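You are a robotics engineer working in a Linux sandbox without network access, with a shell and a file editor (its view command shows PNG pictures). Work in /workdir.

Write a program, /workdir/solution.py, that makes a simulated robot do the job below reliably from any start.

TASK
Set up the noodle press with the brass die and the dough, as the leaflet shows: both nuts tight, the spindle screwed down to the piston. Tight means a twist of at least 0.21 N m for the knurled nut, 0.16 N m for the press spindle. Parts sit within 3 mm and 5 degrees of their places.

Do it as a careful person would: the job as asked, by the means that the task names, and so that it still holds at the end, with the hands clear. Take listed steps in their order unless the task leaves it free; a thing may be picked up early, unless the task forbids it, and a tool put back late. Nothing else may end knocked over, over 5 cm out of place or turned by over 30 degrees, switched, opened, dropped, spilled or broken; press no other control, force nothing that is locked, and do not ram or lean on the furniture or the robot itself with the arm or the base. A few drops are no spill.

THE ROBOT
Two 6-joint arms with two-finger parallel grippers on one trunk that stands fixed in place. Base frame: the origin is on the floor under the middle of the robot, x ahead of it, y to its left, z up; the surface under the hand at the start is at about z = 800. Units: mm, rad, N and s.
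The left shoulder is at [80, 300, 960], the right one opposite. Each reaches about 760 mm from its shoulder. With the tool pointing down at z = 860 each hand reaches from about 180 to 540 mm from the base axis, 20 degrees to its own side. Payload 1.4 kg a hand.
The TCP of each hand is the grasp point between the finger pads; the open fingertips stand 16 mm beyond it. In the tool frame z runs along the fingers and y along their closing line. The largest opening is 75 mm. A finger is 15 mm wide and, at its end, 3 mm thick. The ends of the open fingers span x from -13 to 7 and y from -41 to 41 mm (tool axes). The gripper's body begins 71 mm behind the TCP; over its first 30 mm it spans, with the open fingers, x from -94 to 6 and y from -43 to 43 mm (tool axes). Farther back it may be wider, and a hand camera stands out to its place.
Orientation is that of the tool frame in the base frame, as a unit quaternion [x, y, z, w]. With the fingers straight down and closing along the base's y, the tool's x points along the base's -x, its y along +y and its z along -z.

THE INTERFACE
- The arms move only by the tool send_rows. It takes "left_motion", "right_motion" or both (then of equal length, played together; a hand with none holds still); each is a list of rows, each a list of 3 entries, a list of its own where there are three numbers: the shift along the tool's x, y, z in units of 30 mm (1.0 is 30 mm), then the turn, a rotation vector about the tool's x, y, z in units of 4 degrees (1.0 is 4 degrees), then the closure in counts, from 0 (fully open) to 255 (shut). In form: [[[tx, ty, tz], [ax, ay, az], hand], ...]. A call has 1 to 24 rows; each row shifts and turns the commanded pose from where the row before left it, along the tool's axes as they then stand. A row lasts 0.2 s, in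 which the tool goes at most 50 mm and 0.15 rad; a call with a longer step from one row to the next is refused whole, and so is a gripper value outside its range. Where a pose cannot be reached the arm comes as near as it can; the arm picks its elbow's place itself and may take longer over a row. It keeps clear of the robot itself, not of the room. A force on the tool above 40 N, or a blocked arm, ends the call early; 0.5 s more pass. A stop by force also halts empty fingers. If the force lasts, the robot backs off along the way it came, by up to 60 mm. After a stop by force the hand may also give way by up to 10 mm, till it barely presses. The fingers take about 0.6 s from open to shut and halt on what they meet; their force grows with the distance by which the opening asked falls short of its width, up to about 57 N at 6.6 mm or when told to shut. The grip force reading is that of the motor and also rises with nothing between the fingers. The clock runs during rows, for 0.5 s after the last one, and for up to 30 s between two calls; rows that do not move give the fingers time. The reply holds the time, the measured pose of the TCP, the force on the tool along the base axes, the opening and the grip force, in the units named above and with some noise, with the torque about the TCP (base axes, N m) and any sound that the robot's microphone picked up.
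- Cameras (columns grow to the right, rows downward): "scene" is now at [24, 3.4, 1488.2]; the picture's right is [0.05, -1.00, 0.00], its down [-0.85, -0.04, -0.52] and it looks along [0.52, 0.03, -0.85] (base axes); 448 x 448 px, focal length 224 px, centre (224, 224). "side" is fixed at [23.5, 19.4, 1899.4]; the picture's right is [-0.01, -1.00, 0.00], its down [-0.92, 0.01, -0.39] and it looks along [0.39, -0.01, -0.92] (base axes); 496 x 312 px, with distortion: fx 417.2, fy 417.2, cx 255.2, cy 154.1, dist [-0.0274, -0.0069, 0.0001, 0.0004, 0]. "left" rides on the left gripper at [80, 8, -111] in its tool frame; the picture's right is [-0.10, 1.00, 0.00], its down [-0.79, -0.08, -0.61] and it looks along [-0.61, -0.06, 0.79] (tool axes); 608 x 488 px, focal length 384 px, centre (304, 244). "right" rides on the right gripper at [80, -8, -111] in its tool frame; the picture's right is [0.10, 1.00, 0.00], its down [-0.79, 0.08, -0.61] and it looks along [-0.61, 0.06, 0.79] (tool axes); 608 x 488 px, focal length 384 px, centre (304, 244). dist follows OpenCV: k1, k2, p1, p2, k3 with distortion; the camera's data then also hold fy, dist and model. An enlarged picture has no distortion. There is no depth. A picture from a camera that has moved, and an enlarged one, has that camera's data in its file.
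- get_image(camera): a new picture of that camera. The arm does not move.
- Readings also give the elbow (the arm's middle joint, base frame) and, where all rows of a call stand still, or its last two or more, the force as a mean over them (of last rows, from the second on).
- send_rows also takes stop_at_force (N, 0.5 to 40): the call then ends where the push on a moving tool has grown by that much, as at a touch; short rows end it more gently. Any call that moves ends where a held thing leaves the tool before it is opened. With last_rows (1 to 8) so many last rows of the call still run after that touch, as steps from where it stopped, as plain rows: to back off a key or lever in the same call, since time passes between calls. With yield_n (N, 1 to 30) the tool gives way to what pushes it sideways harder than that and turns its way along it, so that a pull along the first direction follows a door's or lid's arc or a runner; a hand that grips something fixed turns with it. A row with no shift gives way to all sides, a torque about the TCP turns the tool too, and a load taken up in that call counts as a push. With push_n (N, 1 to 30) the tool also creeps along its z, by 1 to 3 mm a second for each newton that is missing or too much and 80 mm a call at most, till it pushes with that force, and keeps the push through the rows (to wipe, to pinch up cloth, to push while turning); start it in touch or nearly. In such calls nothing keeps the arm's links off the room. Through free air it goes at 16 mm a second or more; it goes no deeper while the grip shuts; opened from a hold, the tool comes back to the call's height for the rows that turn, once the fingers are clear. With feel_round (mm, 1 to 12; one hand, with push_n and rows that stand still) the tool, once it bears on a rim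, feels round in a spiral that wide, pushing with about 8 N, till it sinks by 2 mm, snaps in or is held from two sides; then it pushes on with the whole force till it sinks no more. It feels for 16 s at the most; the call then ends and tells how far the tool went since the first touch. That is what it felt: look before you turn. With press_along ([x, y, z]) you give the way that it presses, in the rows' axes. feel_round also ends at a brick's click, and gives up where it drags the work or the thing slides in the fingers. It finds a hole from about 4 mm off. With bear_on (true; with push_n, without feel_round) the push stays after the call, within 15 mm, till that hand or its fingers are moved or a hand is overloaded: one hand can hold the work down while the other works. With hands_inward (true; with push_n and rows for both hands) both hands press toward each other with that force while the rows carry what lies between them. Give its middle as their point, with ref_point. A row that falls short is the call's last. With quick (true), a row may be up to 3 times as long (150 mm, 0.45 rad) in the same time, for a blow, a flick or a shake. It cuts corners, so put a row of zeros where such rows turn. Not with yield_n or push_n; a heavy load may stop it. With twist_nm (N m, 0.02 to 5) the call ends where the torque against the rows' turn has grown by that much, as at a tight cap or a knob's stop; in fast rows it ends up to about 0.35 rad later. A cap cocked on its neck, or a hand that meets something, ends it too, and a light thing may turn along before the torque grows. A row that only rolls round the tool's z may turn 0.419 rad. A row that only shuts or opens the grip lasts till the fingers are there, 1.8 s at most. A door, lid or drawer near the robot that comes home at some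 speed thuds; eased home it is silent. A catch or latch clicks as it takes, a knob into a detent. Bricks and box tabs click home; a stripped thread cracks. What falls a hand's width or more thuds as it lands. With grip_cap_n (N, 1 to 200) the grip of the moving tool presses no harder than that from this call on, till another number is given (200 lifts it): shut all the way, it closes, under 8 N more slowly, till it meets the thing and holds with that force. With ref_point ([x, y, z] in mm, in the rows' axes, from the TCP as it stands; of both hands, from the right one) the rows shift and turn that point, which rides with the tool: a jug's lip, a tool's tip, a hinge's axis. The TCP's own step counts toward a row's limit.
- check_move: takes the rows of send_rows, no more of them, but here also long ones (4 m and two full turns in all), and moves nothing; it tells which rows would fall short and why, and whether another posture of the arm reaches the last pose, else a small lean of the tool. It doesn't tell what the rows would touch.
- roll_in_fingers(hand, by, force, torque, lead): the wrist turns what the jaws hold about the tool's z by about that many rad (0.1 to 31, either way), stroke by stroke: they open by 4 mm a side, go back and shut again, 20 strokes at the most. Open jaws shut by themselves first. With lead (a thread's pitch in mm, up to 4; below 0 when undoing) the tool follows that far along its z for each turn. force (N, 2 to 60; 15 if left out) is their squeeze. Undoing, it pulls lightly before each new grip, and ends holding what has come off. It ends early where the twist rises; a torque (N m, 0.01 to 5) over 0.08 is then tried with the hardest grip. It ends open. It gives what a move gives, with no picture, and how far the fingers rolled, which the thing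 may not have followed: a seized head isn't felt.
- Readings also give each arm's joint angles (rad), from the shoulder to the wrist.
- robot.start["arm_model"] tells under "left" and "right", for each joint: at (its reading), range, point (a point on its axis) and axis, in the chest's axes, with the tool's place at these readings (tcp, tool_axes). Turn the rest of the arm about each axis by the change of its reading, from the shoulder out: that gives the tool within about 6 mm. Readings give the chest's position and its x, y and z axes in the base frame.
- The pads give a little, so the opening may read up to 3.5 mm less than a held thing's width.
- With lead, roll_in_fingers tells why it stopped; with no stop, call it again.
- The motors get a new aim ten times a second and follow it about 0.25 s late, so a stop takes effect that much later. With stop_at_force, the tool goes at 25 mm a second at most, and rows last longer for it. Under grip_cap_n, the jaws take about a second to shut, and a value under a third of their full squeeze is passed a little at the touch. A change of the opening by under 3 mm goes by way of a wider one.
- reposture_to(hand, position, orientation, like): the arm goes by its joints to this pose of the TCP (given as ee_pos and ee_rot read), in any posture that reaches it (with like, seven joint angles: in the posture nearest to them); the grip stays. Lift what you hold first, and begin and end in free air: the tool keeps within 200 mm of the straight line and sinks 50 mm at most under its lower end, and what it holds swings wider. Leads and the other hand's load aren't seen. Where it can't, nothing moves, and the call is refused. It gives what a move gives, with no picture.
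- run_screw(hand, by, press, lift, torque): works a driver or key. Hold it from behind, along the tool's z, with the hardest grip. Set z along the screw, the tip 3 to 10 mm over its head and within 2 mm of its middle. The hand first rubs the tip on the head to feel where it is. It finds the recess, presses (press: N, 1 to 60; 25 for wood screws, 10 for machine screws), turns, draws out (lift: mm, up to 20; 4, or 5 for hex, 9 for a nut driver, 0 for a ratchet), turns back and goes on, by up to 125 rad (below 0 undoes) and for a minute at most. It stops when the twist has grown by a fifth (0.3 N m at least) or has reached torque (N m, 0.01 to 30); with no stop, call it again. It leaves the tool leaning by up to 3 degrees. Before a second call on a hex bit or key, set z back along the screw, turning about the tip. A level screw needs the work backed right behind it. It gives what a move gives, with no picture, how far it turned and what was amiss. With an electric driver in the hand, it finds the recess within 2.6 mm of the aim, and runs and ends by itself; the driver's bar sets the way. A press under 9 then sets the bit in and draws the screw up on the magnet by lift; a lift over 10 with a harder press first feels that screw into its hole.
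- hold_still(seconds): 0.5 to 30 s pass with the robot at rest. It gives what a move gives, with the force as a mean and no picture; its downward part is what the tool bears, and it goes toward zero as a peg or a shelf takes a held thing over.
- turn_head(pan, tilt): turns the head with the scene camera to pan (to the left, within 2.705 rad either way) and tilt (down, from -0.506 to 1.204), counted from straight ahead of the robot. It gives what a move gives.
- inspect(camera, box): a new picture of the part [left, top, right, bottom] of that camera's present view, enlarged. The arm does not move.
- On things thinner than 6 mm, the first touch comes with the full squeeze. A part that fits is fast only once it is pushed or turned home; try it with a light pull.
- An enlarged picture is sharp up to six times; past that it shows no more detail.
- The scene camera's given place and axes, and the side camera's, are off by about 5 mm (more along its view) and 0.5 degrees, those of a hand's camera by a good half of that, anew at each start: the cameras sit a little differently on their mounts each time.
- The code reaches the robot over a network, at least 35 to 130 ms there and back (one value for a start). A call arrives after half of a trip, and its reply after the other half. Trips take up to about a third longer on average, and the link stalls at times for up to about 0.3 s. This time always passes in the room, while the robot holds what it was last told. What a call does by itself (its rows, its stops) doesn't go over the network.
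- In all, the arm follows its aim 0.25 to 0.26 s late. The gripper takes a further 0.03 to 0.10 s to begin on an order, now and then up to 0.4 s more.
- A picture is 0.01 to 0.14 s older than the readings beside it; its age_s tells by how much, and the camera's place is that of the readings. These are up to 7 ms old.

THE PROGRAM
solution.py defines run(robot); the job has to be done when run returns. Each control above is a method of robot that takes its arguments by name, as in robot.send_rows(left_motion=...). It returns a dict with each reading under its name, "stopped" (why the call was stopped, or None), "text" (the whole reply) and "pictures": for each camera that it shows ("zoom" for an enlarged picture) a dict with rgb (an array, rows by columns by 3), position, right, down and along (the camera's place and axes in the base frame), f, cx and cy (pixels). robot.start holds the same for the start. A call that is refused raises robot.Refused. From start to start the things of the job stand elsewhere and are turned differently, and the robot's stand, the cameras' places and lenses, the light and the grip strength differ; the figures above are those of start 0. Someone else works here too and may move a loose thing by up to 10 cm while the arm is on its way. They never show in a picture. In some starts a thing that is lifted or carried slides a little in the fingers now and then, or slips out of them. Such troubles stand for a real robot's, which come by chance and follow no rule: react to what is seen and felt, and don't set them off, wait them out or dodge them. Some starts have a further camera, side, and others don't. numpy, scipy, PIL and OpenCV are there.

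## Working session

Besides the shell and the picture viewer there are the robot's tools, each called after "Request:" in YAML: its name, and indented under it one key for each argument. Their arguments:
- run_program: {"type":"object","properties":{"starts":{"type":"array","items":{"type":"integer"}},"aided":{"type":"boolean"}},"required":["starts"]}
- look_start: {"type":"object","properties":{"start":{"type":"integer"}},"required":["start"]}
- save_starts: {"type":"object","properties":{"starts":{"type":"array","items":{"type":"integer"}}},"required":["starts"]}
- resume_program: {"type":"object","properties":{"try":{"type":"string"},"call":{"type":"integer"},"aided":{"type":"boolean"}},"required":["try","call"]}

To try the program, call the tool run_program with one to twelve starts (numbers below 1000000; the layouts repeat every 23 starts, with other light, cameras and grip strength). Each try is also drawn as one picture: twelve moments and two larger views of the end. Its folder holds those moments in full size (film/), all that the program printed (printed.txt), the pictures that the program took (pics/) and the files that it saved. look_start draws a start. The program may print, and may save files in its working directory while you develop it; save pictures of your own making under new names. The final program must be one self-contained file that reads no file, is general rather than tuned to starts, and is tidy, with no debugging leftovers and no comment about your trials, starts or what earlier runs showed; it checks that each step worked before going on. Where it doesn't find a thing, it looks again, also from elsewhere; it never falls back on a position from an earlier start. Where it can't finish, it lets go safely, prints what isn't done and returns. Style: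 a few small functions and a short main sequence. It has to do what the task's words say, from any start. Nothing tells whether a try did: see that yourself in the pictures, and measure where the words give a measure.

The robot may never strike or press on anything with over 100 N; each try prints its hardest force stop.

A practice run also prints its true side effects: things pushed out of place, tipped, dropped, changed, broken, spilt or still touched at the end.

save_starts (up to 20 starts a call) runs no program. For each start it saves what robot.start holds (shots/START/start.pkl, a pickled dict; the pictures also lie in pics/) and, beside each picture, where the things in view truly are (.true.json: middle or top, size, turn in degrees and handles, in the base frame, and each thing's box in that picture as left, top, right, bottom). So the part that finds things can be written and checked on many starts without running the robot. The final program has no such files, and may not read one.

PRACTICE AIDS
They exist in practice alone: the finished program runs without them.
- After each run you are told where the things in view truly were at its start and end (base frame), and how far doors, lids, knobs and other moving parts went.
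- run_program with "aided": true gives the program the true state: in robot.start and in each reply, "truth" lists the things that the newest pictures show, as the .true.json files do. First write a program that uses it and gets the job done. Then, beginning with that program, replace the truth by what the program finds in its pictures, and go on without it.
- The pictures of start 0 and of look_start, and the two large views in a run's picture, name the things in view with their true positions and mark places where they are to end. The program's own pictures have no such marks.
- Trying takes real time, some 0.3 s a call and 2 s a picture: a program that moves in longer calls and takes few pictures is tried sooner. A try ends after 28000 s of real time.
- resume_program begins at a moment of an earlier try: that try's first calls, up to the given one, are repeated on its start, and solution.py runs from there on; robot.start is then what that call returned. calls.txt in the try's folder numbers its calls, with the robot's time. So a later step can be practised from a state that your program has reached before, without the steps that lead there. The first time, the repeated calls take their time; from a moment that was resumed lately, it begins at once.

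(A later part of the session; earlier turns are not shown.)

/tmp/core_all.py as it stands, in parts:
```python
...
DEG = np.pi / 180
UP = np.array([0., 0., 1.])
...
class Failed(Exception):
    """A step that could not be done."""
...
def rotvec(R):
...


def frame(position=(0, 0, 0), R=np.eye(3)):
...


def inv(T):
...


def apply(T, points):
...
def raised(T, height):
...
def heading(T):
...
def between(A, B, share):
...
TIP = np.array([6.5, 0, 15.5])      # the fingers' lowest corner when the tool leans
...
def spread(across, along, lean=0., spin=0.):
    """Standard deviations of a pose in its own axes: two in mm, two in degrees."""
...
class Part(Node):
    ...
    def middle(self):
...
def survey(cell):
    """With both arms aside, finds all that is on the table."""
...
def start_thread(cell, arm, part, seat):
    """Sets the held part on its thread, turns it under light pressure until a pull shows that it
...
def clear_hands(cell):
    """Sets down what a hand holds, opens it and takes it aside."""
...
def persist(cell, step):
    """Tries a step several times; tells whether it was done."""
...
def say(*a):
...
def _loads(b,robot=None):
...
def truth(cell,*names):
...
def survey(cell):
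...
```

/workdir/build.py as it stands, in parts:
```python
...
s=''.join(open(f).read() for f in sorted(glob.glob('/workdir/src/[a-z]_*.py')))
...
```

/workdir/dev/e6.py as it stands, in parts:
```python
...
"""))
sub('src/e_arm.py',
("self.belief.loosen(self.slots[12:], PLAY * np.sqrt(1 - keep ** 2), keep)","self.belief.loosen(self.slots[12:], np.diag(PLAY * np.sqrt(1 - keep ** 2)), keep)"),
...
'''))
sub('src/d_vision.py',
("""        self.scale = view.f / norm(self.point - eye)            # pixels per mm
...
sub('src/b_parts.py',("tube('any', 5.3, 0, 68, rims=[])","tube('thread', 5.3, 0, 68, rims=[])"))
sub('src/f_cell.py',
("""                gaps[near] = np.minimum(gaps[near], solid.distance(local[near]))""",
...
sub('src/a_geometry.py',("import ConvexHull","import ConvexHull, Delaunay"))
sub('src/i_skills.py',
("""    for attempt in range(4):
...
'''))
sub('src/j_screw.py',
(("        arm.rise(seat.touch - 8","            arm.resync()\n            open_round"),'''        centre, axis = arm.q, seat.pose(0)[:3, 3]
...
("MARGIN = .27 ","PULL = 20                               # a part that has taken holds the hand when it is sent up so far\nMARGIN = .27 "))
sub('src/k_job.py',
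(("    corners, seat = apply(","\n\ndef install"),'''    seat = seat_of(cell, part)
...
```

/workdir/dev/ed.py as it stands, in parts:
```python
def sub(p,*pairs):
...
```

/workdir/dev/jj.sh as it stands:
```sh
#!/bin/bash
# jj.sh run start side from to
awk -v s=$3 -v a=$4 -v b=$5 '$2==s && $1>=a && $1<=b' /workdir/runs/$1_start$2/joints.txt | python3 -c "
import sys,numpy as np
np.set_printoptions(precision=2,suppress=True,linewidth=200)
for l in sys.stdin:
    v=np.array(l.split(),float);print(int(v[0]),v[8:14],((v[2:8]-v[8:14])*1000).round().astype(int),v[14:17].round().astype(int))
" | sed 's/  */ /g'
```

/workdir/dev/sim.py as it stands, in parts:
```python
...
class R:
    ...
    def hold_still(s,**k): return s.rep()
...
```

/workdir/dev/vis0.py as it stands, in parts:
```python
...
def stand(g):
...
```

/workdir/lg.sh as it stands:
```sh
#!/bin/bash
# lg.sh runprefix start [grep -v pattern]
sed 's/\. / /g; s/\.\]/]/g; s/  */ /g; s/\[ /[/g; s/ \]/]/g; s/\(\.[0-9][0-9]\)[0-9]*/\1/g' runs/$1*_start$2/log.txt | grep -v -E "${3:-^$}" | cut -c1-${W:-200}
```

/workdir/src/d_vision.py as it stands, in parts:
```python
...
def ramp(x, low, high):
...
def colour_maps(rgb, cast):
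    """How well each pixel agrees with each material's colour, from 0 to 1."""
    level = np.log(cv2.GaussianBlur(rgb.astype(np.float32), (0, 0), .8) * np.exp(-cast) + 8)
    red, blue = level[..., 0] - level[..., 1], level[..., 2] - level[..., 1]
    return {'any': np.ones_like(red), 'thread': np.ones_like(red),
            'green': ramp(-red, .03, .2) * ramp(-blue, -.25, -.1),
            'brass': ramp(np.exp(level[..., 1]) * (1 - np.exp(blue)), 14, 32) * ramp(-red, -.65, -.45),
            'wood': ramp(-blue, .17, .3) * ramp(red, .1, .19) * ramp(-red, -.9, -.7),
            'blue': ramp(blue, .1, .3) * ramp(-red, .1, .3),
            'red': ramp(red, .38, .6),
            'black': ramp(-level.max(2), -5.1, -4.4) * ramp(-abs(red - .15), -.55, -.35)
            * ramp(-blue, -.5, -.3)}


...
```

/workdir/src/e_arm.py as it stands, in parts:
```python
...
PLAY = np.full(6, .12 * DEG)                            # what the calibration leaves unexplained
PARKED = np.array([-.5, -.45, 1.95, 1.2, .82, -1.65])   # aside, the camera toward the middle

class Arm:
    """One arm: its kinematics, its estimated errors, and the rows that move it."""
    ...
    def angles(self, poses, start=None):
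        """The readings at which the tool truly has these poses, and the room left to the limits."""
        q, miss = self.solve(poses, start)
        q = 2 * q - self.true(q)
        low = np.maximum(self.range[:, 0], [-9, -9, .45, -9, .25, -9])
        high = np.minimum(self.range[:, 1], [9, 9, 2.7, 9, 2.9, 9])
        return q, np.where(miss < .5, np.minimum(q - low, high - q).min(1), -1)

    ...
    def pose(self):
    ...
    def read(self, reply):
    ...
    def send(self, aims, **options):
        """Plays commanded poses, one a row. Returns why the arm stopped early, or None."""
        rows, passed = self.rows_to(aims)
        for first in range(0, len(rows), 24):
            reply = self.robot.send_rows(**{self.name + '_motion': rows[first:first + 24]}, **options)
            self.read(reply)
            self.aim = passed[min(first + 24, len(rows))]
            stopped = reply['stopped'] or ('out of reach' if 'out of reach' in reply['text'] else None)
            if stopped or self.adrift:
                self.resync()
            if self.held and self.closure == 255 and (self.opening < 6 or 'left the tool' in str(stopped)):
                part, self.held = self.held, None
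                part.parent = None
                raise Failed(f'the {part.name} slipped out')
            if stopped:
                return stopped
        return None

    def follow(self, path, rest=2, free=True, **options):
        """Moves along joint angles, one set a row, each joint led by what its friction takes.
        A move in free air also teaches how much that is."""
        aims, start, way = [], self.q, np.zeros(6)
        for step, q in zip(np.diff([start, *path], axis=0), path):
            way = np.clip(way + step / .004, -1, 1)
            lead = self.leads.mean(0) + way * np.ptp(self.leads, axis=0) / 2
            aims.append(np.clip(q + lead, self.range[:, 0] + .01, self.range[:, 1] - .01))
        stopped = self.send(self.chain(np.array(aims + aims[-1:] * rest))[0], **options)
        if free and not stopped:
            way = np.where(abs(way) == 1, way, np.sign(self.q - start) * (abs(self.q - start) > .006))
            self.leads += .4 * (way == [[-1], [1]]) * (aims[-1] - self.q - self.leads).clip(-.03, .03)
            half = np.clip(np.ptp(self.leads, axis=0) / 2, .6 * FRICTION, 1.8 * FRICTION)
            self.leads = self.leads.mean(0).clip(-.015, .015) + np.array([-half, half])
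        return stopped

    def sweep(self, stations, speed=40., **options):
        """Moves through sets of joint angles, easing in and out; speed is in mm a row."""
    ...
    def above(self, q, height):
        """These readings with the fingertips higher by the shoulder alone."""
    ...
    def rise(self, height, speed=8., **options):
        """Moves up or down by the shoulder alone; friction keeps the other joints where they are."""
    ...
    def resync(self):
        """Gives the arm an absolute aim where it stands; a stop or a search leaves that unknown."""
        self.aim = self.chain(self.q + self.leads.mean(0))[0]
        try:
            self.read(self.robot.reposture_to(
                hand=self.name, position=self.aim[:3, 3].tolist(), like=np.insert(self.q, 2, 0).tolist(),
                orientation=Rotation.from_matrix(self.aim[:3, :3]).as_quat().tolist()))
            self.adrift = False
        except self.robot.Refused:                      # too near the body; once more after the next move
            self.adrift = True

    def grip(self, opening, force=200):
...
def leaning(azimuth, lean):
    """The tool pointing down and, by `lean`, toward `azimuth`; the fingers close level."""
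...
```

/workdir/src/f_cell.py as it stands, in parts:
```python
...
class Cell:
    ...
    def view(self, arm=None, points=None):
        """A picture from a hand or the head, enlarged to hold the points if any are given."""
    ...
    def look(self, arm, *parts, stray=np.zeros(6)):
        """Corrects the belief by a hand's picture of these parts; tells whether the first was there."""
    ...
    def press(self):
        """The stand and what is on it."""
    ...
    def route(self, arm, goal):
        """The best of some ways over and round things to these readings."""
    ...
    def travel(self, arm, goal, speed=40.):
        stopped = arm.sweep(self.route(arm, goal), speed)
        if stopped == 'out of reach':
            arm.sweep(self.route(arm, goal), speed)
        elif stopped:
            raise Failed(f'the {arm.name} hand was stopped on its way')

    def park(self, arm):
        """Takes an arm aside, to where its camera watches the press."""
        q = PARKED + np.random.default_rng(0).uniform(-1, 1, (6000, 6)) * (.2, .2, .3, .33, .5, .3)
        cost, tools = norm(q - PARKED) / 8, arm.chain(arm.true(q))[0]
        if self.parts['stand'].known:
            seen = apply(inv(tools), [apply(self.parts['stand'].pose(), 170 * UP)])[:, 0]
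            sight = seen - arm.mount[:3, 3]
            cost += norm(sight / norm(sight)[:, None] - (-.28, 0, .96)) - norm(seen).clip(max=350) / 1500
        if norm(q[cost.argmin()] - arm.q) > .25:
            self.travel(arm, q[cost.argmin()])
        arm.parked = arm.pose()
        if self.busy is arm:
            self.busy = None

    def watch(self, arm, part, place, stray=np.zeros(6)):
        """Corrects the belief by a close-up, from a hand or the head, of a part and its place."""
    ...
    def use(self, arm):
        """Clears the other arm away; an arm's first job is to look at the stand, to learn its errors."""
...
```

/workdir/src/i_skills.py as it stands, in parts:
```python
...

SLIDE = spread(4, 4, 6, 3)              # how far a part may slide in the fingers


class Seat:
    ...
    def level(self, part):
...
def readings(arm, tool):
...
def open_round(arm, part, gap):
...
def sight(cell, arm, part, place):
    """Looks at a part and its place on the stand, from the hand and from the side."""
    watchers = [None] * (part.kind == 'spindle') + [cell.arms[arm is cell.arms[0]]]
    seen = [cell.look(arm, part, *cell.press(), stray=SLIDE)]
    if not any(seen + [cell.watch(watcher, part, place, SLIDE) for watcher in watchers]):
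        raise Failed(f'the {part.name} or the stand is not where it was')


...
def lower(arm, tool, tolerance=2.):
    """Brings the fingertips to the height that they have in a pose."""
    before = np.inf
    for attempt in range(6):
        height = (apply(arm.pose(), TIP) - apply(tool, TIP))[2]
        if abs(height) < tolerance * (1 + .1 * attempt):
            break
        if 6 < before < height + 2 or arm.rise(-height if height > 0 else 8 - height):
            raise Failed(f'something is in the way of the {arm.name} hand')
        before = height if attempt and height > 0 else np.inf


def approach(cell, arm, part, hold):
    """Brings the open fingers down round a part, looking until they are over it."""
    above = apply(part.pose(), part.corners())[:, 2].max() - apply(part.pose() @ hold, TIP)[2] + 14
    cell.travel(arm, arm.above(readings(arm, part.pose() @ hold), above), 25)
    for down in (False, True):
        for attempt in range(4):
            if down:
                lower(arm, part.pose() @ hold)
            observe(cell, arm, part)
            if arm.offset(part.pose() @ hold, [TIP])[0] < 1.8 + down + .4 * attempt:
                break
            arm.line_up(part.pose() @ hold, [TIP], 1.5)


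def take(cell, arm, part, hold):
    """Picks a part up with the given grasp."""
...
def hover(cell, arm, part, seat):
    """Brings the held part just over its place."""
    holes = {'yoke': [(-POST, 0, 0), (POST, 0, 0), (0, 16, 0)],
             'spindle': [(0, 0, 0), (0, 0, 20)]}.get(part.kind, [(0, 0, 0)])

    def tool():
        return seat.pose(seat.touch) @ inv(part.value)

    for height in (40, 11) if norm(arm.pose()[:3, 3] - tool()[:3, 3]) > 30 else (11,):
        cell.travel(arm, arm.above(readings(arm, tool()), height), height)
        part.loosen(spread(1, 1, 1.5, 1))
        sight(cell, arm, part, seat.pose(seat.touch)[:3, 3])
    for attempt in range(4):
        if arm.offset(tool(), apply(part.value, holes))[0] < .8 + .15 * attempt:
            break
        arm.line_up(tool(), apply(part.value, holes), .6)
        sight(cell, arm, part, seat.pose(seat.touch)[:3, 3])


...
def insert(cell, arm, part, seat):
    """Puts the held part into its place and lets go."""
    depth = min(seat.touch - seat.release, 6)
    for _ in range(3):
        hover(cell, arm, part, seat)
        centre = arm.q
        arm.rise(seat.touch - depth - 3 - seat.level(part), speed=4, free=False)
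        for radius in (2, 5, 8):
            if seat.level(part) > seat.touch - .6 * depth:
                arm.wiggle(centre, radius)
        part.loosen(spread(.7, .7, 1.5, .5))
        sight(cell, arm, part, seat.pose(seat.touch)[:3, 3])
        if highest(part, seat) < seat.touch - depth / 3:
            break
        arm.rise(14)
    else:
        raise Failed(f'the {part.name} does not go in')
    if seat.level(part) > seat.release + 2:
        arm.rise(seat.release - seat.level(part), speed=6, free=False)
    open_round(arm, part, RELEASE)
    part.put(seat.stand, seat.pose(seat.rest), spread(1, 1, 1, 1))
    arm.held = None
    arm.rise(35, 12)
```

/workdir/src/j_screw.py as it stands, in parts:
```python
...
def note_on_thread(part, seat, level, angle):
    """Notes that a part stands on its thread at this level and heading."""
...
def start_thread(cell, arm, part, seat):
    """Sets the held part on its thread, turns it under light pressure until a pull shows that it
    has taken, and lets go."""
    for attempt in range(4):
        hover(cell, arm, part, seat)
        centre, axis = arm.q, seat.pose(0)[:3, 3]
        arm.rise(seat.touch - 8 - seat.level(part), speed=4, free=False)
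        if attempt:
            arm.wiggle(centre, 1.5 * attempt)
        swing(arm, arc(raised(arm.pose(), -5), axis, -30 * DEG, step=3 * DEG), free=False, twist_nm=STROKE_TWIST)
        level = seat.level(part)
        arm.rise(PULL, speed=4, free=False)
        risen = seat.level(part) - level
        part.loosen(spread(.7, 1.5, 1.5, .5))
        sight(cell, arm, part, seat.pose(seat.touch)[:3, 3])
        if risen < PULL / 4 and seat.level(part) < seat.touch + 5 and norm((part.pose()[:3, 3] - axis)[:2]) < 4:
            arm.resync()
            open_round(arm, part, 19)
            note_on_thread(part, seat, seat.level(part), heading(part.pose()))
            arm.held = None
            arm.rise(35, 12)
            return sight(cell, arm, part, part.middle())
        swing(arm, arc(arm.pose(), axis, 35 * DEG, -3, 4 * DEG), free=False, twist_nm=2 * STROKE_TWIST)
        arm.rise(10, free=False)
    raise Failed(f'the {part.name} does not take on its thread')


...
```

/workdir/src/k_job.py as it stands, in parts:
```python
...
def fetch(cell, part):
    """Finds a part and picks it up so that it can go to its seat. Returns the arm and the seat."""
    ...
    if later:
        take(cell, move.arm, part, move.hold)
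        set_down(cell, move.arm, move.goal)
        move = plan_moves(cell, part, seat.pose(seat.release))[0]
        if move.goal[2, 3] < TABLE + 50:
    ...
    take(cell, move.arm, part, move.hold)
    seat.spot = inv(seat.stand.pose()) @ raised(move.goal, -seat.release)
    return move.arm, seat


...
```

View /workdir/v/a.png

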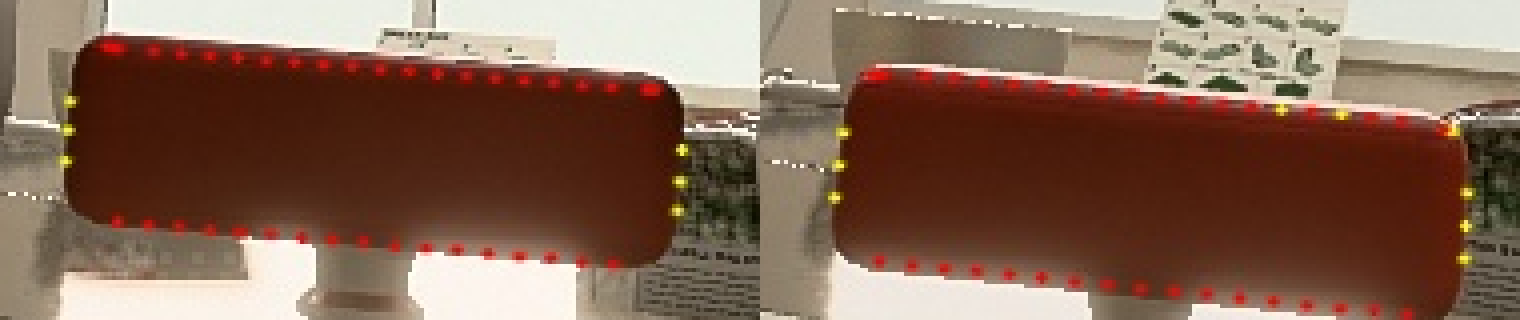

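```bash
cd /workdir; ls runs | sed 's/_start/ /' | awk '{c[$1]=c[$1]" "$2} END{for(k in c) print k":"c[k]}' | sort | tail -12; for f in runs/0{19,20,21,22,23,24}*/log.txt; do grep -H -A8 -E "slipped out" $f | grep -E "slipped|SURVEY" | cut -c1-170; done; grep -m1 SURVEY runs/024_start69/log.txt | cut -c1-400;  grep -m1 SURVEY runs/024_start79/log.txt | cut -c1-400
```

```text
013: 12 2
014: 12 16 18 7
015: 18
016: 0
017: 12 16 18 7
018: 12 16 18 7
019: 1 12 3 6
020: 1
021: 12
022: 23 25 27 28 30 32 33 34 36
023: 47 48 49 52 54 58 60 61 62 63 64 65
024: 69 72 73 74 75 76 78 79 80 82 88 89
runs/022_start23/log.txt:  960 #459 PRINT trouble: the dough slipped out
runs/022_start23/log.txt-  963 #469 SURVEY 22s dough 24 [518 447] dough 70 [498 169] unknown []
runs/024_start69/log.txt:   93 #37 PRINT trouble: the die slipped out
runs/024_start69/log.txt-  101 #50 SURVEY 9s die 67 [437 159] barrel 81 [500 206] unknown []
runs/024_start69/log.txt: 1772 #921 PRINT trouble: the spindle slipped out
runs/024_start69/log.txt- 1780 #933 SURVEY 6s spindle 72 [ 456 -203] unknown []
runs/024_start79/log.txt: 1302 #681 PRINT trouble: the spindle slipped out
runs/024_start79/log.txt- 1311 #694 SURVEY 6s spindle 69 [ 602 -194] unknown []
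   16 #18 SURVEY 46s stand 72 [437  22] leaflet 70 [705 149] block 70 [ 471 -185] spindle 70 [ 470 -186] yoke 65 [ 500 -334] die 66 [304 351] board 78 [411 313] piston 70 [279  86] nut 76 [272 -19] second nut 73 [ 574 -210] barrel 81 [491 203] spare die 63 [300 208] dough 80 [549 403] unknown []
   16 #18 SURVEY 49s stand 70 [560  -2] leaflet 63 [811 134] block 68 [ 612 -189] spindle 71 [ 613 -189] yoke 65 [ 426 -248] die 64 [350 365] board 85 [510 312] piston 67 [406 136] nut 81 [408  69] second nut 78 [342  -6] barrel 92 [478 147] spare die 64 [400 207] dough 74 [578 215] unknown []grep: runs/020*/log.txt: No such file or directory
```

```bash
cd /workdir; cat dev/m7.py dev/m9.py; cat dev/ed.py; cat dev/sim.py | head -90; ls runs/024_start79/pics | sed -n '/^67[0-9]\|^68[0-9]/p' | grep png
```

```text
def refind(cell,name):
    cell.view();p=cell.parts[name]
    ts=[t for t in _ST['truth'] if NAMES.get(t['name'])==p.kind and t['foot_top_z'][0]<850]
    if not ts: return
    t=min(ts,key=lambda t:norm(p.pose()[:2,3]-t['centre'][:2]))
    say('REFIND',name,p.pose()[:3,3],t['centre'],t['tilt'])
    p.put(cell.table,frame((*t['centre'][:2],t['foot_top_z'][0]))@turned(t['yaw']*DEG),spread(2,0,2*(name=='spindle'),2))
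def fetch(cell,name,x=0):
    part, stand = cell.parts[name], cell.parts['stand'];_, release, rest = SEATS[part.kind]
    for attempt in range(3):
        merit, arm, hold, goal = plan_move(cell, part, part.pose(), raised(stand.pose()@frame((x,0,0)), release))
        say('PLAN', name, merit, arm.name, 180 - tilt(hold) / DEG)
        spot = inv(stand.pose()) @ raised(goal, -release)
        try:
            cell.use(arm);take(cell, arm, part, hold);return arm,part,spot
        except Failed as e:
            say('FAILED',e)
            if arm.held: raise
            cell.park(arm);refind(cell,name)
def install(cell,name):
    arm,part,spot=fetch(cell,name);stand=cell.parts['stand']
    insert(cell, arm, part, spot)
    let_go(cell, arm, stand, raised(stand.pose() @ spot, SEATS[part.kind][2]))
    sight(cell,arm,part,spot[:3,3]+SEATS[part.kind][0]*UP);say('END',(inv(stand.pose()@spot)@part.pose())[:3,3],tilt(part.pose())/DEG);truth(cell,name,'stand');checkpoint(cell,name)
def probe(cell,arm,part,spot,tag):
    a=level(cell,part);F=arm.force
    part.loosen(spread(.7, .7, 1.5, .5));sight(cell,arm,part,spot[:3,3]+SEATS[part.kind][0]*UP)
    say('PROBE',tag,'%.1f'%a,(inv(cell.parts['stand'].pose() @ spot) @ part.pose())[:3, 3], 'tilt %.1f'%(tilt(part.pose()) / DEG), F);truth(cell,part.kind)
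def report(cell,arm,part,spot,k,tool):
    say('STROKE',k,'level %.2f'%level(cell,part),'head %.0f'%(heading(part.pose())/DEG),'miss',apply(arm.pose(),TIP)-apply(tool,TIP))
    if k%4==0 or level(cell,part)<SEATS[part.kind][2]+1: truth(cell,part.kind,'stand')
def thread(cell,name,x):
    arm,part,spot=fetch(cell,name,x);start_thread(cell,arm,part,spot);checkpoint(cell,'on_'+name);tighten(cell,part,spot);checkpoint(cell,name)
def dev(robot):
    cell,_N[0]=_loads(CK,robot);_ST['keep']=1
    for a in cell.arms: a.read(robot.hold_still(seconds=.5))
    thread(cell,'spindle',0)
    probe_twist(cell,cell.parts['spindle'],7)
    probe_twist(cell,cell.parts['nut'],14)
def probe_twist(cell,part,n):
    arm,lean,first,last=plan_strokes(cell,part);cell.use(arm);_,w,f=GRIPS[part.kind]
    if part.kind=='spindle': first=first+10*DEG-(first+10*DEG-heading(part.pose()))%(np.pi/2)
    tool=frame(part.pose()[:3,3])@grasp(part.kind,first,lean);axis=part.pose()[:3,3]
    arm.grip(min(w+19,75));approach(cell,arm,part,inv(part.pose())@tool);arm.grip(0,f);T=arm.pose()
    for k in range(1,n+1):
        arm.follow(arm.angles(arc(T,axis,-2*k*DEG,0,9),arm.q)[0],rest=3,free=False)
        cell.view();tr=[(t['name'][-3:],t['yaw']) for t in _ST['truth'] if NAMES.get(t['name']) in(part.kind,'stand')]
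        say('TW',2*k,'%.1f'%(rotvec(arm.pose()[:3,:3]@T[:3,:3].T)[2]/DEG),arm.torque,arm.force,arm.opening,*tr)
    arm.resync();arm.grip(75);arm.rise(35)
_sv=survey
def survey(cell):
    try: _sv(cell)
    except Failed as e: say('SURVEY FAILED',e)
    cell.view();T=_ST.get('truth',[]);bad=[]
    if not _ST['mo']: pickle.dump(T,open('truth.pkl','wb'))
    for p in cell.parts.values():
        if p.parent not in (None,cell.table): continue
        ts=[t for t in T if NAMES.get(t['name'])==p.kind and t['foot_top_z'][0]<850]
        if p.kind=='nut':
            o=cell.parts['second nut' if p.name=='nut' else 'nut']
            if o.parent is cell.table: ts=[t for t in ts if norm(o.middle()[:2]-t['centre'][:2])>15]
        if not ts: continue
        t=min(ts,key=lambda t:norm(p.middle()[:2]-t['centre'][:2]));err=norm(p.middle()[:2]-t['centre'][:2])
        dy=(heading(p.pose())/DEG-t['yaw']+90)%180-90 if p.kind in('stand','yoke','spindle','leaflet') else 0
        if not p.known or err>(35 if p.kind=='leaflet' else 20) or abs(dy)>10 or (tilt(p.pose())>1)!=(t.get('tilt',0)>45):
            say('FIX',p.name,p.known,err.round(),round(dy),t['centre']);cell.absent.discard(p.kind)
            P=frame((*t['centre'][:2],t['foot_top_z'][0]))
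            suppose(cell,p,P@(turned(t['yaw']*DEG) if t.get('tilt',0)<45 else turned(t['yaw']%180*DEG)@lying(21,24)));p.loosen(spread(4,0))
def dev(robot): _run(robot)
def sub(p,*pairs):
    p='/workdir/'+p;s=open(p).read()
    for a,b in pairs:
        if isinstance(a,tuple):
            i=s.index(a[0]);j=s.index(a[1],i) if a[1] else len(s);s=s[:i]+b+s[j:]
        else:
            assert a in s,(p,a);s=s.replace(a,b)
    open(p,'w').write(s)
"offline smoke test: a kinematic fake robot with blank pictures"
import sys,os,pickle,json,numpy as np
from scipy.spatial.transform import Rotation as Rot
os.makedirs('/tmp/simrun',exist_ok=True);os.chdir('/tmp/simrun')
G={'__name__':'solution'};exec(compile(open('/workdir/solution.py').read(),'/workdir/solution.py','exec'),G)
class R:
    class Refused(Exception): pass
    def __init__(s,n):
        s.start=pickle.load(open(f'/workdir/shots/{n}/start.pkl','rb'));s.start.pop('truth',0);s.st={k:v for k,v in s.start.items() if k not in('pictures','arm_model','text')}
        th={}
        for f in ('scene','left','right','side'):
            p=f'/workdir/shots/{n}/pics/000_{f}.true.json'
            if os.path.exists(p):
                for t in json.load(open(p))['things']: th[t['name'],tuple(t['centre'])]=t
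        s.truth=list(th.values());s.T={h:G['frame'](s.st[h+'_ee_pos'],Rot.from_quat(s.st[h+'_ee_rot']).as_matrix()) for h in('left','right')}
        s.M={h:np.linalg.inv(s.T[h])@G['camera_pose'](s.start['pictures'][h]) for h in s.T}
    def rep(s):
        for h,T in s.T.items(): s.st[h+'_ee_pos']=T[:3,3];s.st[h+'_ee_rot']=Rot.from_matrix(T[:3,:3]).as_quat()
        return dict(s.st,text='')
    def send_rows(s,**k):
        for h in s.T:
            for t,a,c in k.get(h+'_motion',[]):
                assert np.linalg.norm(t)*30<=50 and np.linalg.norm(a)*4*np.pi/180<=.15
                s.T[h]=s.T[h]@G['frame'](np.array(t)*30,G['rot'](np.radians(a)*4));s.st[h+'_opening']=75*(1-c/255) if c<255 else send_hook(s,h);s.st['time_s']+=.2
        s.st['time_s']+=.5;s.st['stopped']=None
        for h in s.T: s.st[h+'_ft_torque']=[0,0,1.]
        if 'twist_nm' in k and TIGHT and TIGHT[-1][1].level(TIGHT[-1][0])<TIGHT[-1][1].rest and not CELL[-1].busy.held: s.st['stopped']='twist'
        r=s.rep();s.st['stopped']=None;return r
    def turn_head(s,**k): return s.rep()
    def hold_still(s,**k): return s.rep()
    def reposture_to(s,hand,position,orientation,like=None): s.T[hand]=G['frame'](position,Rot.from_quat(orientation).as_matrix());return s.rep()
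    def pic(s,c):
        p=dict(s.start['pictures'][c]);p['rgb']=p['rgb']*0+100
        if c in s.T:
            T=s.T[c]@s.M[c];p.update(position=T[:3,3],right=T[:3,0],down=T[:3,1],along=T[:3,2])
        return p
    def get_image(s,camera): return dict(s.rep(),pictures={camera:s.pic(camera)},truth=s.truth)
    def inspect(s,camera,box): return dict(pictures={'zoom':s.pic(camera)},truth=s.truth)
_loc=G['Arm'].locate;G['Arm'].locate=lambda s,r,j=None:_loc(s,r);G['FRICTION']*=.02
def _fit(v,*a,**k): v.result=(.6,.6,0);return .6
G['fit']=_fit
_grip=G['Arm'].grip;_init=G['Cell'].__init__;CELL=[]
def init(s,r): _init(s,r);CELL.append(s)
G['Cell'].__init__=init
def send_hook(rb,h):
    c=CELL[-1];arm=c.arms[h=='right'];p=min((p for p in c.known() if p.kind in G['GRIPS']),key=lambda p:np.linalg.norm(G['apply'](p.pose(),G['GRIPS'][p.kind][0]*G['UP'])-G['apply'](arm.pose(),G['TIP'])))
    return G['GRIPS'][p.kind][1]-1
TIGHT=[];_t=G['tighten']
def tg(c,p,s): TIGHT.append((p,s));_t(c,p,s);TIGHT.clear()
G['tighten']=tg
def loc(cell,view,part):
    if not cell.parts['stand'].known:
        G['from_truth'](cell)
        for t in G['_ST']['truth']:
            if 'dough roll' in t['name'] and t['tilt']>45: cell.parts['dough'].put(cell.table,G['frame']((*t['centre'][:2],800))@G['turned'](t['yaw']%180*G['DEG'])@G['lying'](21,24),np.zeros(6))
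    return part.known
G['locate']=loc
_st=G['swing']
def sw(arm,poses,**k):
    r=_st(arm,poses,**k)
    return r
G['swing']=sw
_rs=G['Arm'].rise;G['Arm'].rise=lambda s,h,*a,**k:_rs(s,2 if h==G['PULL'] else h,*a,**k)
G['run'](R(int(sys.argv[1])));print(open('log.txt').read()[-int(sys.argv[2]) if len(sys.argv)>2 else -3000:])
670_zoom.png
675_right.png
676_zoom.png
683_right.png
684_zoom.png
```

```bash
cd /workdir; cp -r src /tmp/src_024; python3 - <<'EOF'
import sys;sys.path.insert(0,'dev')
from ed import sub
sub('src/e_arm.py',
 (("""            if stopped or self.adrift:
                self.resync()""","    def follow"),"""            if stopped:
                break
        if stopped or self.adrift:
            self.resync()
        if self.held and self.closure == 255 and (self.opening < 6 or 'left the tool' in str(stopped)):
            part, self.held = self.held, None
            part.parent = None
            raise Failed(f'the {part.name} slipped out')
        return stopped

"""),
 ("""            self.leads = self.leads.mean(0).clip(-.015, .015) + np.array([-half, half])
""","""            self.leads = self.leads.mean(0).clip(-.015, .015) + np.array([-half, half])
            if abs(path[-1] - self.q).max() > .025:
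                self.resync()
"""),
 ("[9, 9, 2.7, 9, 2.9, 9]","[9, 9, 2.7, 1.47, 2.9, 9]"),
 ('''        """Gives the arm an absolute aim where it stands; a stop or a search leaves that unknown."""''',
  '''        """Gives the arm an absolute aim where it stands. Rows only add to the aim, which a stop
        or a pose near the joints' limits shifts unseen."""'''),
 ("PARKED = np.array([-.5, -.45, 1.95, 1.2, .82, -1.65]) ","PARKED = np.array([-.5, -.45, 1.95, 1.15, .82, -1.65])"),
)
sub('src/f_cell.py',
 ("""        stopped = arm.sweep(self.route(arm, goal), speed)
        if stopped == 'out""","""        path, arm.adrift = self.route(arm, goal), True
        stopped = arm.sweep(path, speed)
        if stopped == 'out"""),
 ("(.2, .2, .3, .33, .5, .3)","(.2, .2, .3, .25, .5, .3)"))
sub('src/d_vision.py',("'red': ramp(red, .38, .6),","'red': cv2.dilate(ramp(red, .38, .6), np.ones((7, 7))),        # glare greys its rim"))
sub('src/i_skills.py',
 (("    before = np.inf\n","\n\ndef approach"),"""    before, stuck = np.inf, 0
    for attempt in range(6):
        height = (apply(arm.pose(), TIP) - apply(tool, TIP))[2]
        if abs(height) < tolerance * (1 + .1 * attempt):
            break
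        stuck = (stuck + 1) * (height > max(6, before - 2))
        if stuck > 1 or arm.rise(-height if height > 0 else 8 - height):
            raise Failed(f'something is in the way of the {arm.name} hand')
        before = height if height > 0 else np.inf
"""),
 ("""SLIDE = spread(4, 4, 6, 3)              # how far a part may slide in the fingers
""","""SLIDE = spread(4, 4, 6, 3)              # how far a part may slide in the fingers
SCREW = spread(.3, 1.5, .3, 6)          # and how far it may be off on its thread
"""),
 ("""    seen = [cell.look(arm, part, *cell.press(), stray=SLIDE)]
    if not any(seen + [cell.watch(watcher, part, place, SLIDE) for watcher in watchers]):""",
  """    stray = SLIDE if arm.held else SCREW
    seen = [cell.look(arm, part, *cell.press(), stray=stray)]
    if not any(seen + [cell.watch(watcher, part, place, stray) for watcher in watchers]):"""),
 ("""        cell.travel(arm, arm.above(readings(arm, tool()), height), height)
""","""        cell.travel(arm, arm.above(readings(arm, tool()), height), height)
        lower(arm, raised(tool(), height), 5)
"""),
 ("        arm.rise(14)\n","        arm.rise(20)\n"))
sub('src/j_screw.py',
 ("""    cell.use(arm)
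    open_round(arm, part, 19)
    approach""","""    note_on_thread(part, seat, seat.level(part), heading(part.pose()))
    cell.use(arm)
    open_round(arm, part, 19)
    approach"""))
sub('src/k_job.py',
 ("""    take(cell, move.arm, part, move.hold)
    seat.spot = inv(seat.stand.pose()) @ raised(move.goal, -seat.release)
""","""    seat.spot = inv(seat.stand.pose()) @ raised(move.goal, -seat.release)
    take(cell, move.arm, part, move.hold)
"""))
EOF
grep -n "PARKED = " src/e_arm.py
cat > dev/m11.py <<'EOF'
_gl=Arm.glide
def dev(robot):
    cell,_N[0]=_loads(CK,robot)
    for a in cell.arms: a.read(robot.hold_still(seconds=.5))
    def gl(s,goal,speed=15.,**k):
        if not s.held: return _gl(s,goal,speed,**k)
        T=s.pose();o=cell.arms[s is cell.arms[0]];p=cell.parts['block'].middle()
        for j in range(1,7):
            try: _gl(s,between(T,goal,j/6),speed)
            finally:
                say('LIFT',j,s.pose()[:3,3]-T[:3,3],rotvec(s.pose()[:3,:3]@T[:3,:3].T)/DEG,s.force,s.opening)
                cv2.imwrite('lift%d.jpg'%j,cell.view(s).rgb[::-1,::-1,::-1]);cv2.imwrite('head%d.jpg'%j,cell.view(None,np.array([p-70,p+90])).rgb[...,::-1]);truth(cell,'spindle','block')
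    Arm.glide=gl
    survey(cell);fetch(cell,cell.parts['spindle'])
EOF
python3 build.py dev/m11.py runs/024_start79/ck_spindle_657.pkl
```

```text
7:PARKED = np.array([-.5, -.45, 1.95, 1.15, .82, -1.65])  # aside, the camera toward the middle
```

Request:
resume_program:
  try: "024_start79"
  call: 657
  aided: true

```text
start 79: the program ran to its end; ended at 1304 s after 55 calls; force stops 0; side effects: np spindle is still touched; picture: runs/025_start79/film.png
truly, at the start (base frame, mm): press stand middle [556.0, -4.0, 895.0], turned -81.0 degrees; round noodle die middle [350.0, 364.0, 810.0], turned 67.0 degrees; press barrel middle [477.0, 145.0, 842.0], turned -96.0 degrees; rice dough roll middle [576.0, 213.0, 824.0], turned 39.0 degrees; press piston middle [406.0, 134.0, 817.0], turned 91.0 degrees; press yoke middle [426.0, -250.0, 809.0], turned -71.0 degrees; knurled nut middle [342.0, -8.0, 808.0], turned -37.0 degrees; knurled nut middle [407.0, 67.0, 808.0], turned -55.0 degrees; press spindle middle [612.0, -190.0, 854.0], turned -72.0 degrees; flat noodle die middle [400.0, 205.0, 810.0], turned -90.0 degrees; dough board middle [510.0, 310.0, 804.0], turned -86.0 degrees; spindle block middle [612.0, -190.0, 822.0], turned -87.0 degrees; steel bowl middle [640.0, -545.0, 830.0], turned 90.0 degrees; round chopping block middle [520.0, -710.0, 825.0], turned 90.0 degrees; leaflet middle [809.0, 134.0, 933.0], turned -103.0 degrees
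truly, at the end (base frame, mm): press stand middle [556.0, -5.0, 895.0], turned -81.0 degrees; round noodle die middle [556.0, -4.0, 889.0], turned 9.0 degrees; press barrel middle [556.0, -4.0, 931.0], turned -125.0 degrees; rice dough roll middle [557.0, -2.0, 913.0], turned 18.0 degrees; press piston middle [555.0, -4.0, 954.0], turned 60.0 degrees; press yoke middle [555.0, -4.0, 984.0], turned -81.0 degrees; knurled nut middle [566.0, -72.0, 992.0], turned -90.0 degrees; knurled nut middle [546.0, 63.0, 993.0], turned 45.0 degrees; press spindle middle [610.0, -191.0, 904.0], turned -72.0 degrees; spindle block middle [607.0, -191.0, 822.0], turned -87.0 degrees; flat noodle die middle [400.0, 205.0, 810.0], turned -90.0 degrees; dough board middle [510.0, 310.0, 804.0], turned -86.0 degrees; steel bowl middle [640.0, -545.0, 830.0], turned 90.0 degrees; leaflet middle [809.0, 134.0, 933.0], turned -103.0 degrees; gas cartridge middle [1052.0, -184.0, 852.0], turned 83.0 degrees
```

```bash
cd /workdir; W=200 ./lg.sh 025 79 | tail -32; python3 mont.py v/a.png 6 0.45 runs/025_start79/lift?.jpg runs/025_start79/head?.jpg
```

```text
 1265 #673 SURVEY 3s unknown []
 1265 #673 PLAN spindle 0.61 right 60 
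 1265 #674 fit 0 l f383 stand+ q 0.46 own 0.54 z 1.1 [0.3 -1 -1] [0.3 -1 -0.9]
 1272 #675 grip 75 -> 74.7 0.1 F [0.2 0.6 -0.1]
 1277 #678 fit 1 r f383 spindle q 0.43 own 0.43 z 0.8 [0.3 -0.8 -0.6] [0.1 0.1]
 1282 #681 fit 2 r f383 spindle q 0.35 own 0.35 z 1.1 [0.1 -1.3 0.2] [-0.2 -9.8]
 1285 #682 lower 1 [-0.6 -1.1 1]
 1285 #683 fit 3 r f383 spindle q 0.40 own 0.40 z 1.3W [-0.6 -1.4 0.9] [-0.2 -14.4 -0.2 7.9]
 1288 #684 line_up 1 3.0 -> 1.6
 1288 #684 lower 0 [-1.3 -0.9 -0.2]
 1288 #685 fit 4 r f383 spindle q 0.52 own 0.52 z 0.9W [0.3 0.1 -1.6] [0 -0.2 8.2]
 1290 #686 grip 60 -> 59.5 0.0 F [-2.9 -0.1 0.7]
 1292 #687 grip 0 -> 55.1 55.3 F [-2.1 -1 1.8]
 1293 #688 LIFT 1 [-0.18 -0.58 2.87] [-0.16 0.91 -0.06] [-0.3 0.6 -1.4] 55.1
 1293 #691 TRUTH ('indle', [610.0, -191.0], -72.0, 1, 812.0) ('block', [611.0, -191.0], -87.0, 0, 800.0)
 1295 #692 LIFT 2 [-2.57 -0.61 7] [-0.24 1.62 0.02] [-0.1 0.2 -2.6] 55.1
 1295 #695 TRUTH ('indle', [608.0, -191.0], -72.0, 2, 816.0) ('block', [607.0, -191.0], -87.0, 0, 800.0)
 1298 #696 LIFT 3 [-2.39 0.76 21.57] [-0.25 1.13 0.05] [-0.6 0.4 -2.3] 55.1
 1298 #699 TRUTH ('indle', [608.0, -191.0], -72.0, 1, 830.0) ('block', [607.0, -191.0], -87.0, 0, 800.0)
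 1299 #700 LIFT 4 [-2.27 -1.47 32.84] [-0.04 0.48 -0.07] [0 1.3 -2.8] 55.1
 1299 #703 TRUTH ('indle', [609.0, -191.0], -72.0, 1, 842.0) ('block', [607.0, -191.0], -87.0, 0, 800.0)
 1301 #704 LIFT 5 [-0.96 1.63 44] [-0.08 0.44 0.17] [-0.7 -0.6 -2.5] 55.1
 1301 #707 TRUTH ('indle', [610.0, -191.0], -72.0, 1, 853.0) ('block', [607.0, -191.0], -87.0, 0, 800.0)
 1303 #708 LIFT 6 [-0.6 -1.47 52.5] [-0.06 0.32 -0.13] [0.5 0.9 -2] 55.1
 1303 #711 TRUTH ('indle', [610.0, -191.0], -72.0, 1, 862.0) ('block', [607.0, -191.0], -87.0, 0, 800.0)
 1303 #712 fit 5 r f383 spindle q 0.61 own 0.61 z 0.6 [1 -0.3 -0.5] [-0.4 -1.7 -0.4 -0.5 -0.6 -5.9 -9.2 5.1]
```

View /workdir/v/a.png

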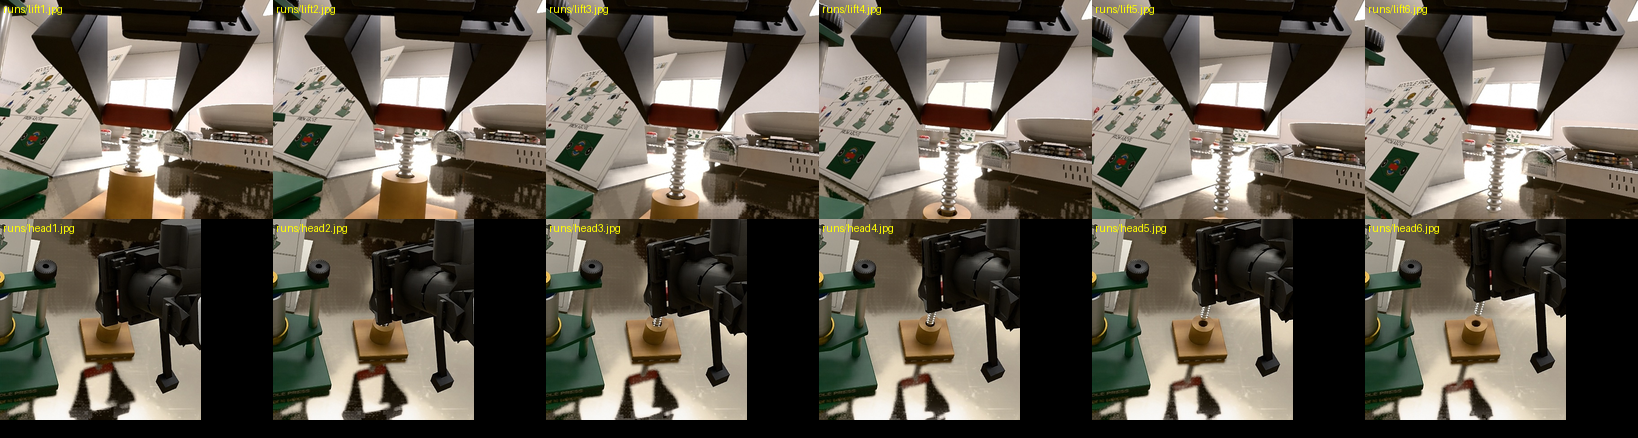

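```bash
cd /workdir; cat > dev/m12.py <<'EOF'
def dev(robot):
    cell,_N[0]=_loads(CK,robot)
    for a in cell.arms: a.read(robot.hold_still(seconds=.5))
    sp=cell.parts['spindle']
    def get():
        survey(cell);_ST['got']=fetch(cell,sp)
    for k,(x,y) in enumerate([(470,-150),(400,-60),(450,120),None][:3]+[(0,0)]):
        if not persist(cell,get): say('GAVE UP');return
        arm,seat=_ST['got'];truth(cell,'spindle')
        if k==3: break
        T=arm.pose().copy();dx,dy=np.array([x,y])-arm.points[0,:2]
        T=frame((x,y,960),leaning(np.arctan2(dy,dx),45*DEG))
        cell.travel(arm,readings(arm,T));arm.grip(75);arm.held=None;sp.parent=None;say('DROPPED');robot.hold_still(seconds=1.)
        clear_hands(cell);truth(cell,'spindle')
    start_thread(cell,arm,sp,seat);say('ON THREAD')
EOF
python3 build.py dev/m12.py runs/024_start79/ck_spindle_657.pkl
```

```text
(no output)
```

Request:
resume_program:
  try: "024_start79"
  call: 657
  aided: true

```text
start 79: the program ran to its end; ended at 1380 s after 96 calls; force stops 0; side effects: none; picture: runs/026_start79/film.png
truly, at the start (base frame, mm): press stand middle [556.0, -4.0, 895.0], turned -81.0 degrees; round noodle die middle [350.0, 364.0, 810.0], turned 67.0 degrees; press barrel middle [477.0, 145.0, 842.0], turned -96.0 degrees; rice dough roll middle [576.0, 213.0, 824.0], turned 39.0 degrees; press piston middle [406.0, 134.0, 817.0], turned 91.0 degrees; press yoke middle [426.0, -250.0, 809.0], turned -71.0 degrees; knurled nut middle [342.0, -8.0, 808.0], turned -37.0 degrees; knurled nut middle [407.0, 67.0, 808.0], turned -55.0 degrees; press spindle middle [612.0, -190.0, 854.0], turned -72.0 degrees; flat noodle die middle [400.0, 205.0, 810.0], turned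 -90.0 degrees; dough board middle [510.0, 310.0, 804.0], turned -86.0 degrees; spindle block middle [612.0, -190.0, 822.0], turned -87.0 degrees; steel bowl middle [640.0, -545.0, 830.0], turned 90.0 degrees; round chopping block middle [520.0, -710.0, 825.0], turned 90.0 degrees; leaflet middle [809.0, 134.0, 933.0], turned -103.0 degrees
truly, at the end (base frame, mm): press stand middle [556.0, -5.0, 895.0], turned -81.0 degrees; round noodle die middle [556.0, -4.0, 889.0], turned 9.0 degrees; press barrel middle [556.0, -4.0, 931.0], turned -125.0 degrees; press piston middle [555.0, -4.0, 954.0], turned 60.0 degrees; press yoke middle [555.0, -4.0, 984.0], turned -81.0 degrees; knurled nut middle [566.0, -72.0, 992.0], turned -90.0 degrees; knurled nut middle [546.0, 63.0, 993.0], turned 45.0 degrees; press spindle middle [529.0, -136.0, 812.0], turned -56.0 degrees; flat noodle die middle [400.0, 205.0, 810.0], turned -90.0 degrees; dough board middle [510.0, 310.0, 804.0], turned -86.0 degrees; spindle block middle [607.0, -191.0, 822.0], turned -87.0 degrees
trouble: no hand can bring the spindle
trouble: no hand can bring the spindle
trouble: no hand can bring the spindle
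trouble: no hand can bring the spindle
trouble: no hand can bring the spindle
trouble: no hand can bring the spindle
```

```bash
cd /workdir; W=170 ./lg.sh 026 79 | cut -c6- | sed 's/ own [0-9.]*//; s/ q / /' | head -130
```

```text
 #673 SURVEY 2s unknown []
 #673 PLAN spindle 0.61 right 60 
 #674 fit 0 l f383 stand+ 0.46 z 1.3 [0.7 -1.1 -1.2] [0.7 -1.1 -1.1]
 #675 grip 75 -> 74.2 0.0 F [0.3 -0.1 -0.9]
 #678 fit 1 r f383 spindle 0.41 z 1.0 [0.8 -0.8 -0.8] [0.1 -0.4]
 #681 fit 2 r f383 spindle 0.37 z 1.0W [-0.2 -1.9 2.2] [-0.4 -0.6 -0.4]
 #682 line_up 1 3.5 -> 0.9
 #683 fit 3 r f383 spindle 0.42 z 1.3W [-1.5 -1 -1.2] [-0.5]
 #684 lower 1 [0.3 1.5 -0]
 #685 fit 4 r f383 spindle 0.45 z 0.7 [0.7 -0.3 -0.4] [-0.5 -0.8 7.8]
 #686 grip 60 -> 59.6 0.1 F [-1.4 -0.9 0.4]
 #687 grip 0 -> 55.1 54.9 F [-2.6 0.5 0.9]
 #689 fit 5 r f383 spindle 0.46 z 4.5 [0.8 -4.6 -0.7] [-0.4 -0.1 -8.2 -0.2 -0.2 -0.2 8.8]
 #690 TRUTH ('indle', [606.0, -191.0], -72.0, 3, 845.0)
 #693 grip 75 -> 75.0 0.0 F [-1.5 -0.7 -1.1]
 #693 DROPPED
 #695 grip 75 -> 75.0 0.1 F [-0.8 -0.7 -0.6]
 #699 TRUTH ('indle', [529.0, -136.0], -56.0, 80, 789.0)
 #708 SURVEY 21s spindle 32 [658 420] spindle 50 [487 -146] unknown []
 #708 PRINT trouble: no hand can bring the spindle
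 #717 SURVEY 2s unknown []
 #717 PRINT trouble: no hand can bring the spindle
 #726 SURVEY 2s unknown []
 #726 PRINT trouble: no hand can bring the spindle
 #735 SURVEY 2s unknown []
 #735 PRINT trouble: no hand can bring the spindle
 #744 SURVEY 2s unknown []
 #744 PRINT trouble: no hand can bring the spindle
 #753 SURVEY 2s unknown []
 #753 PRINT trouble: no hand can bring the spindle
 #753 GAVE UP
```

```bash
cd /workdir; dev/jj.sh 026 79 -1 684 693; ls runs/026_start79 | tr '\n' ' '; python3 mont.py v/a.png 2 0.8 runs/026_start79/mosaic1.jpg runs/026_start79/f005.jpg
```

```text
684 [ 0.15 0.54 1.86 -0.34 1.39 -0.1 ] [ 0 27 -5 1 4 -2] [-2 0 1]
686 [ 0.15 0.54 1.86 -0.34 1.39 -0.1 ] [ 1 24 -5 1 4 -2] [-1 -1 0]
687 [ 0.15 0.54 1.86 -0.34 1.39 -0.1 ] [ 1 24 -5 1 3 0] [-3 0 1]
688 [ 0.15 0.46 1.77 -0.13 1.39 -0.1 ] [ 0 -39 -31 18 2 -5] [ 0 0 -3]
692 [ 0.35 0.13 1.92 0.29 1.55 -0.02] [ 1 -2 -10 0 2 -1] [-1 -1 -1]
693 [ 0.35 0.13 1.92 0.29 1.54 -0.02] [ 1 -2 -10 0 3 -1] [-2 -1 -1]
calls.txt f000.jpg f001.jpg f002.jpg f003.jpg f004.jpg f005.jpg film film.png joints.txt log.txt mosaic.pkl mosaic0.jpg mosaic1.jpg mosaic2.jpg mosaic3.jpg mosaic4.jpg mosaic5.jpg mosaic6.jpg pics printed.txt solution.py 
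```

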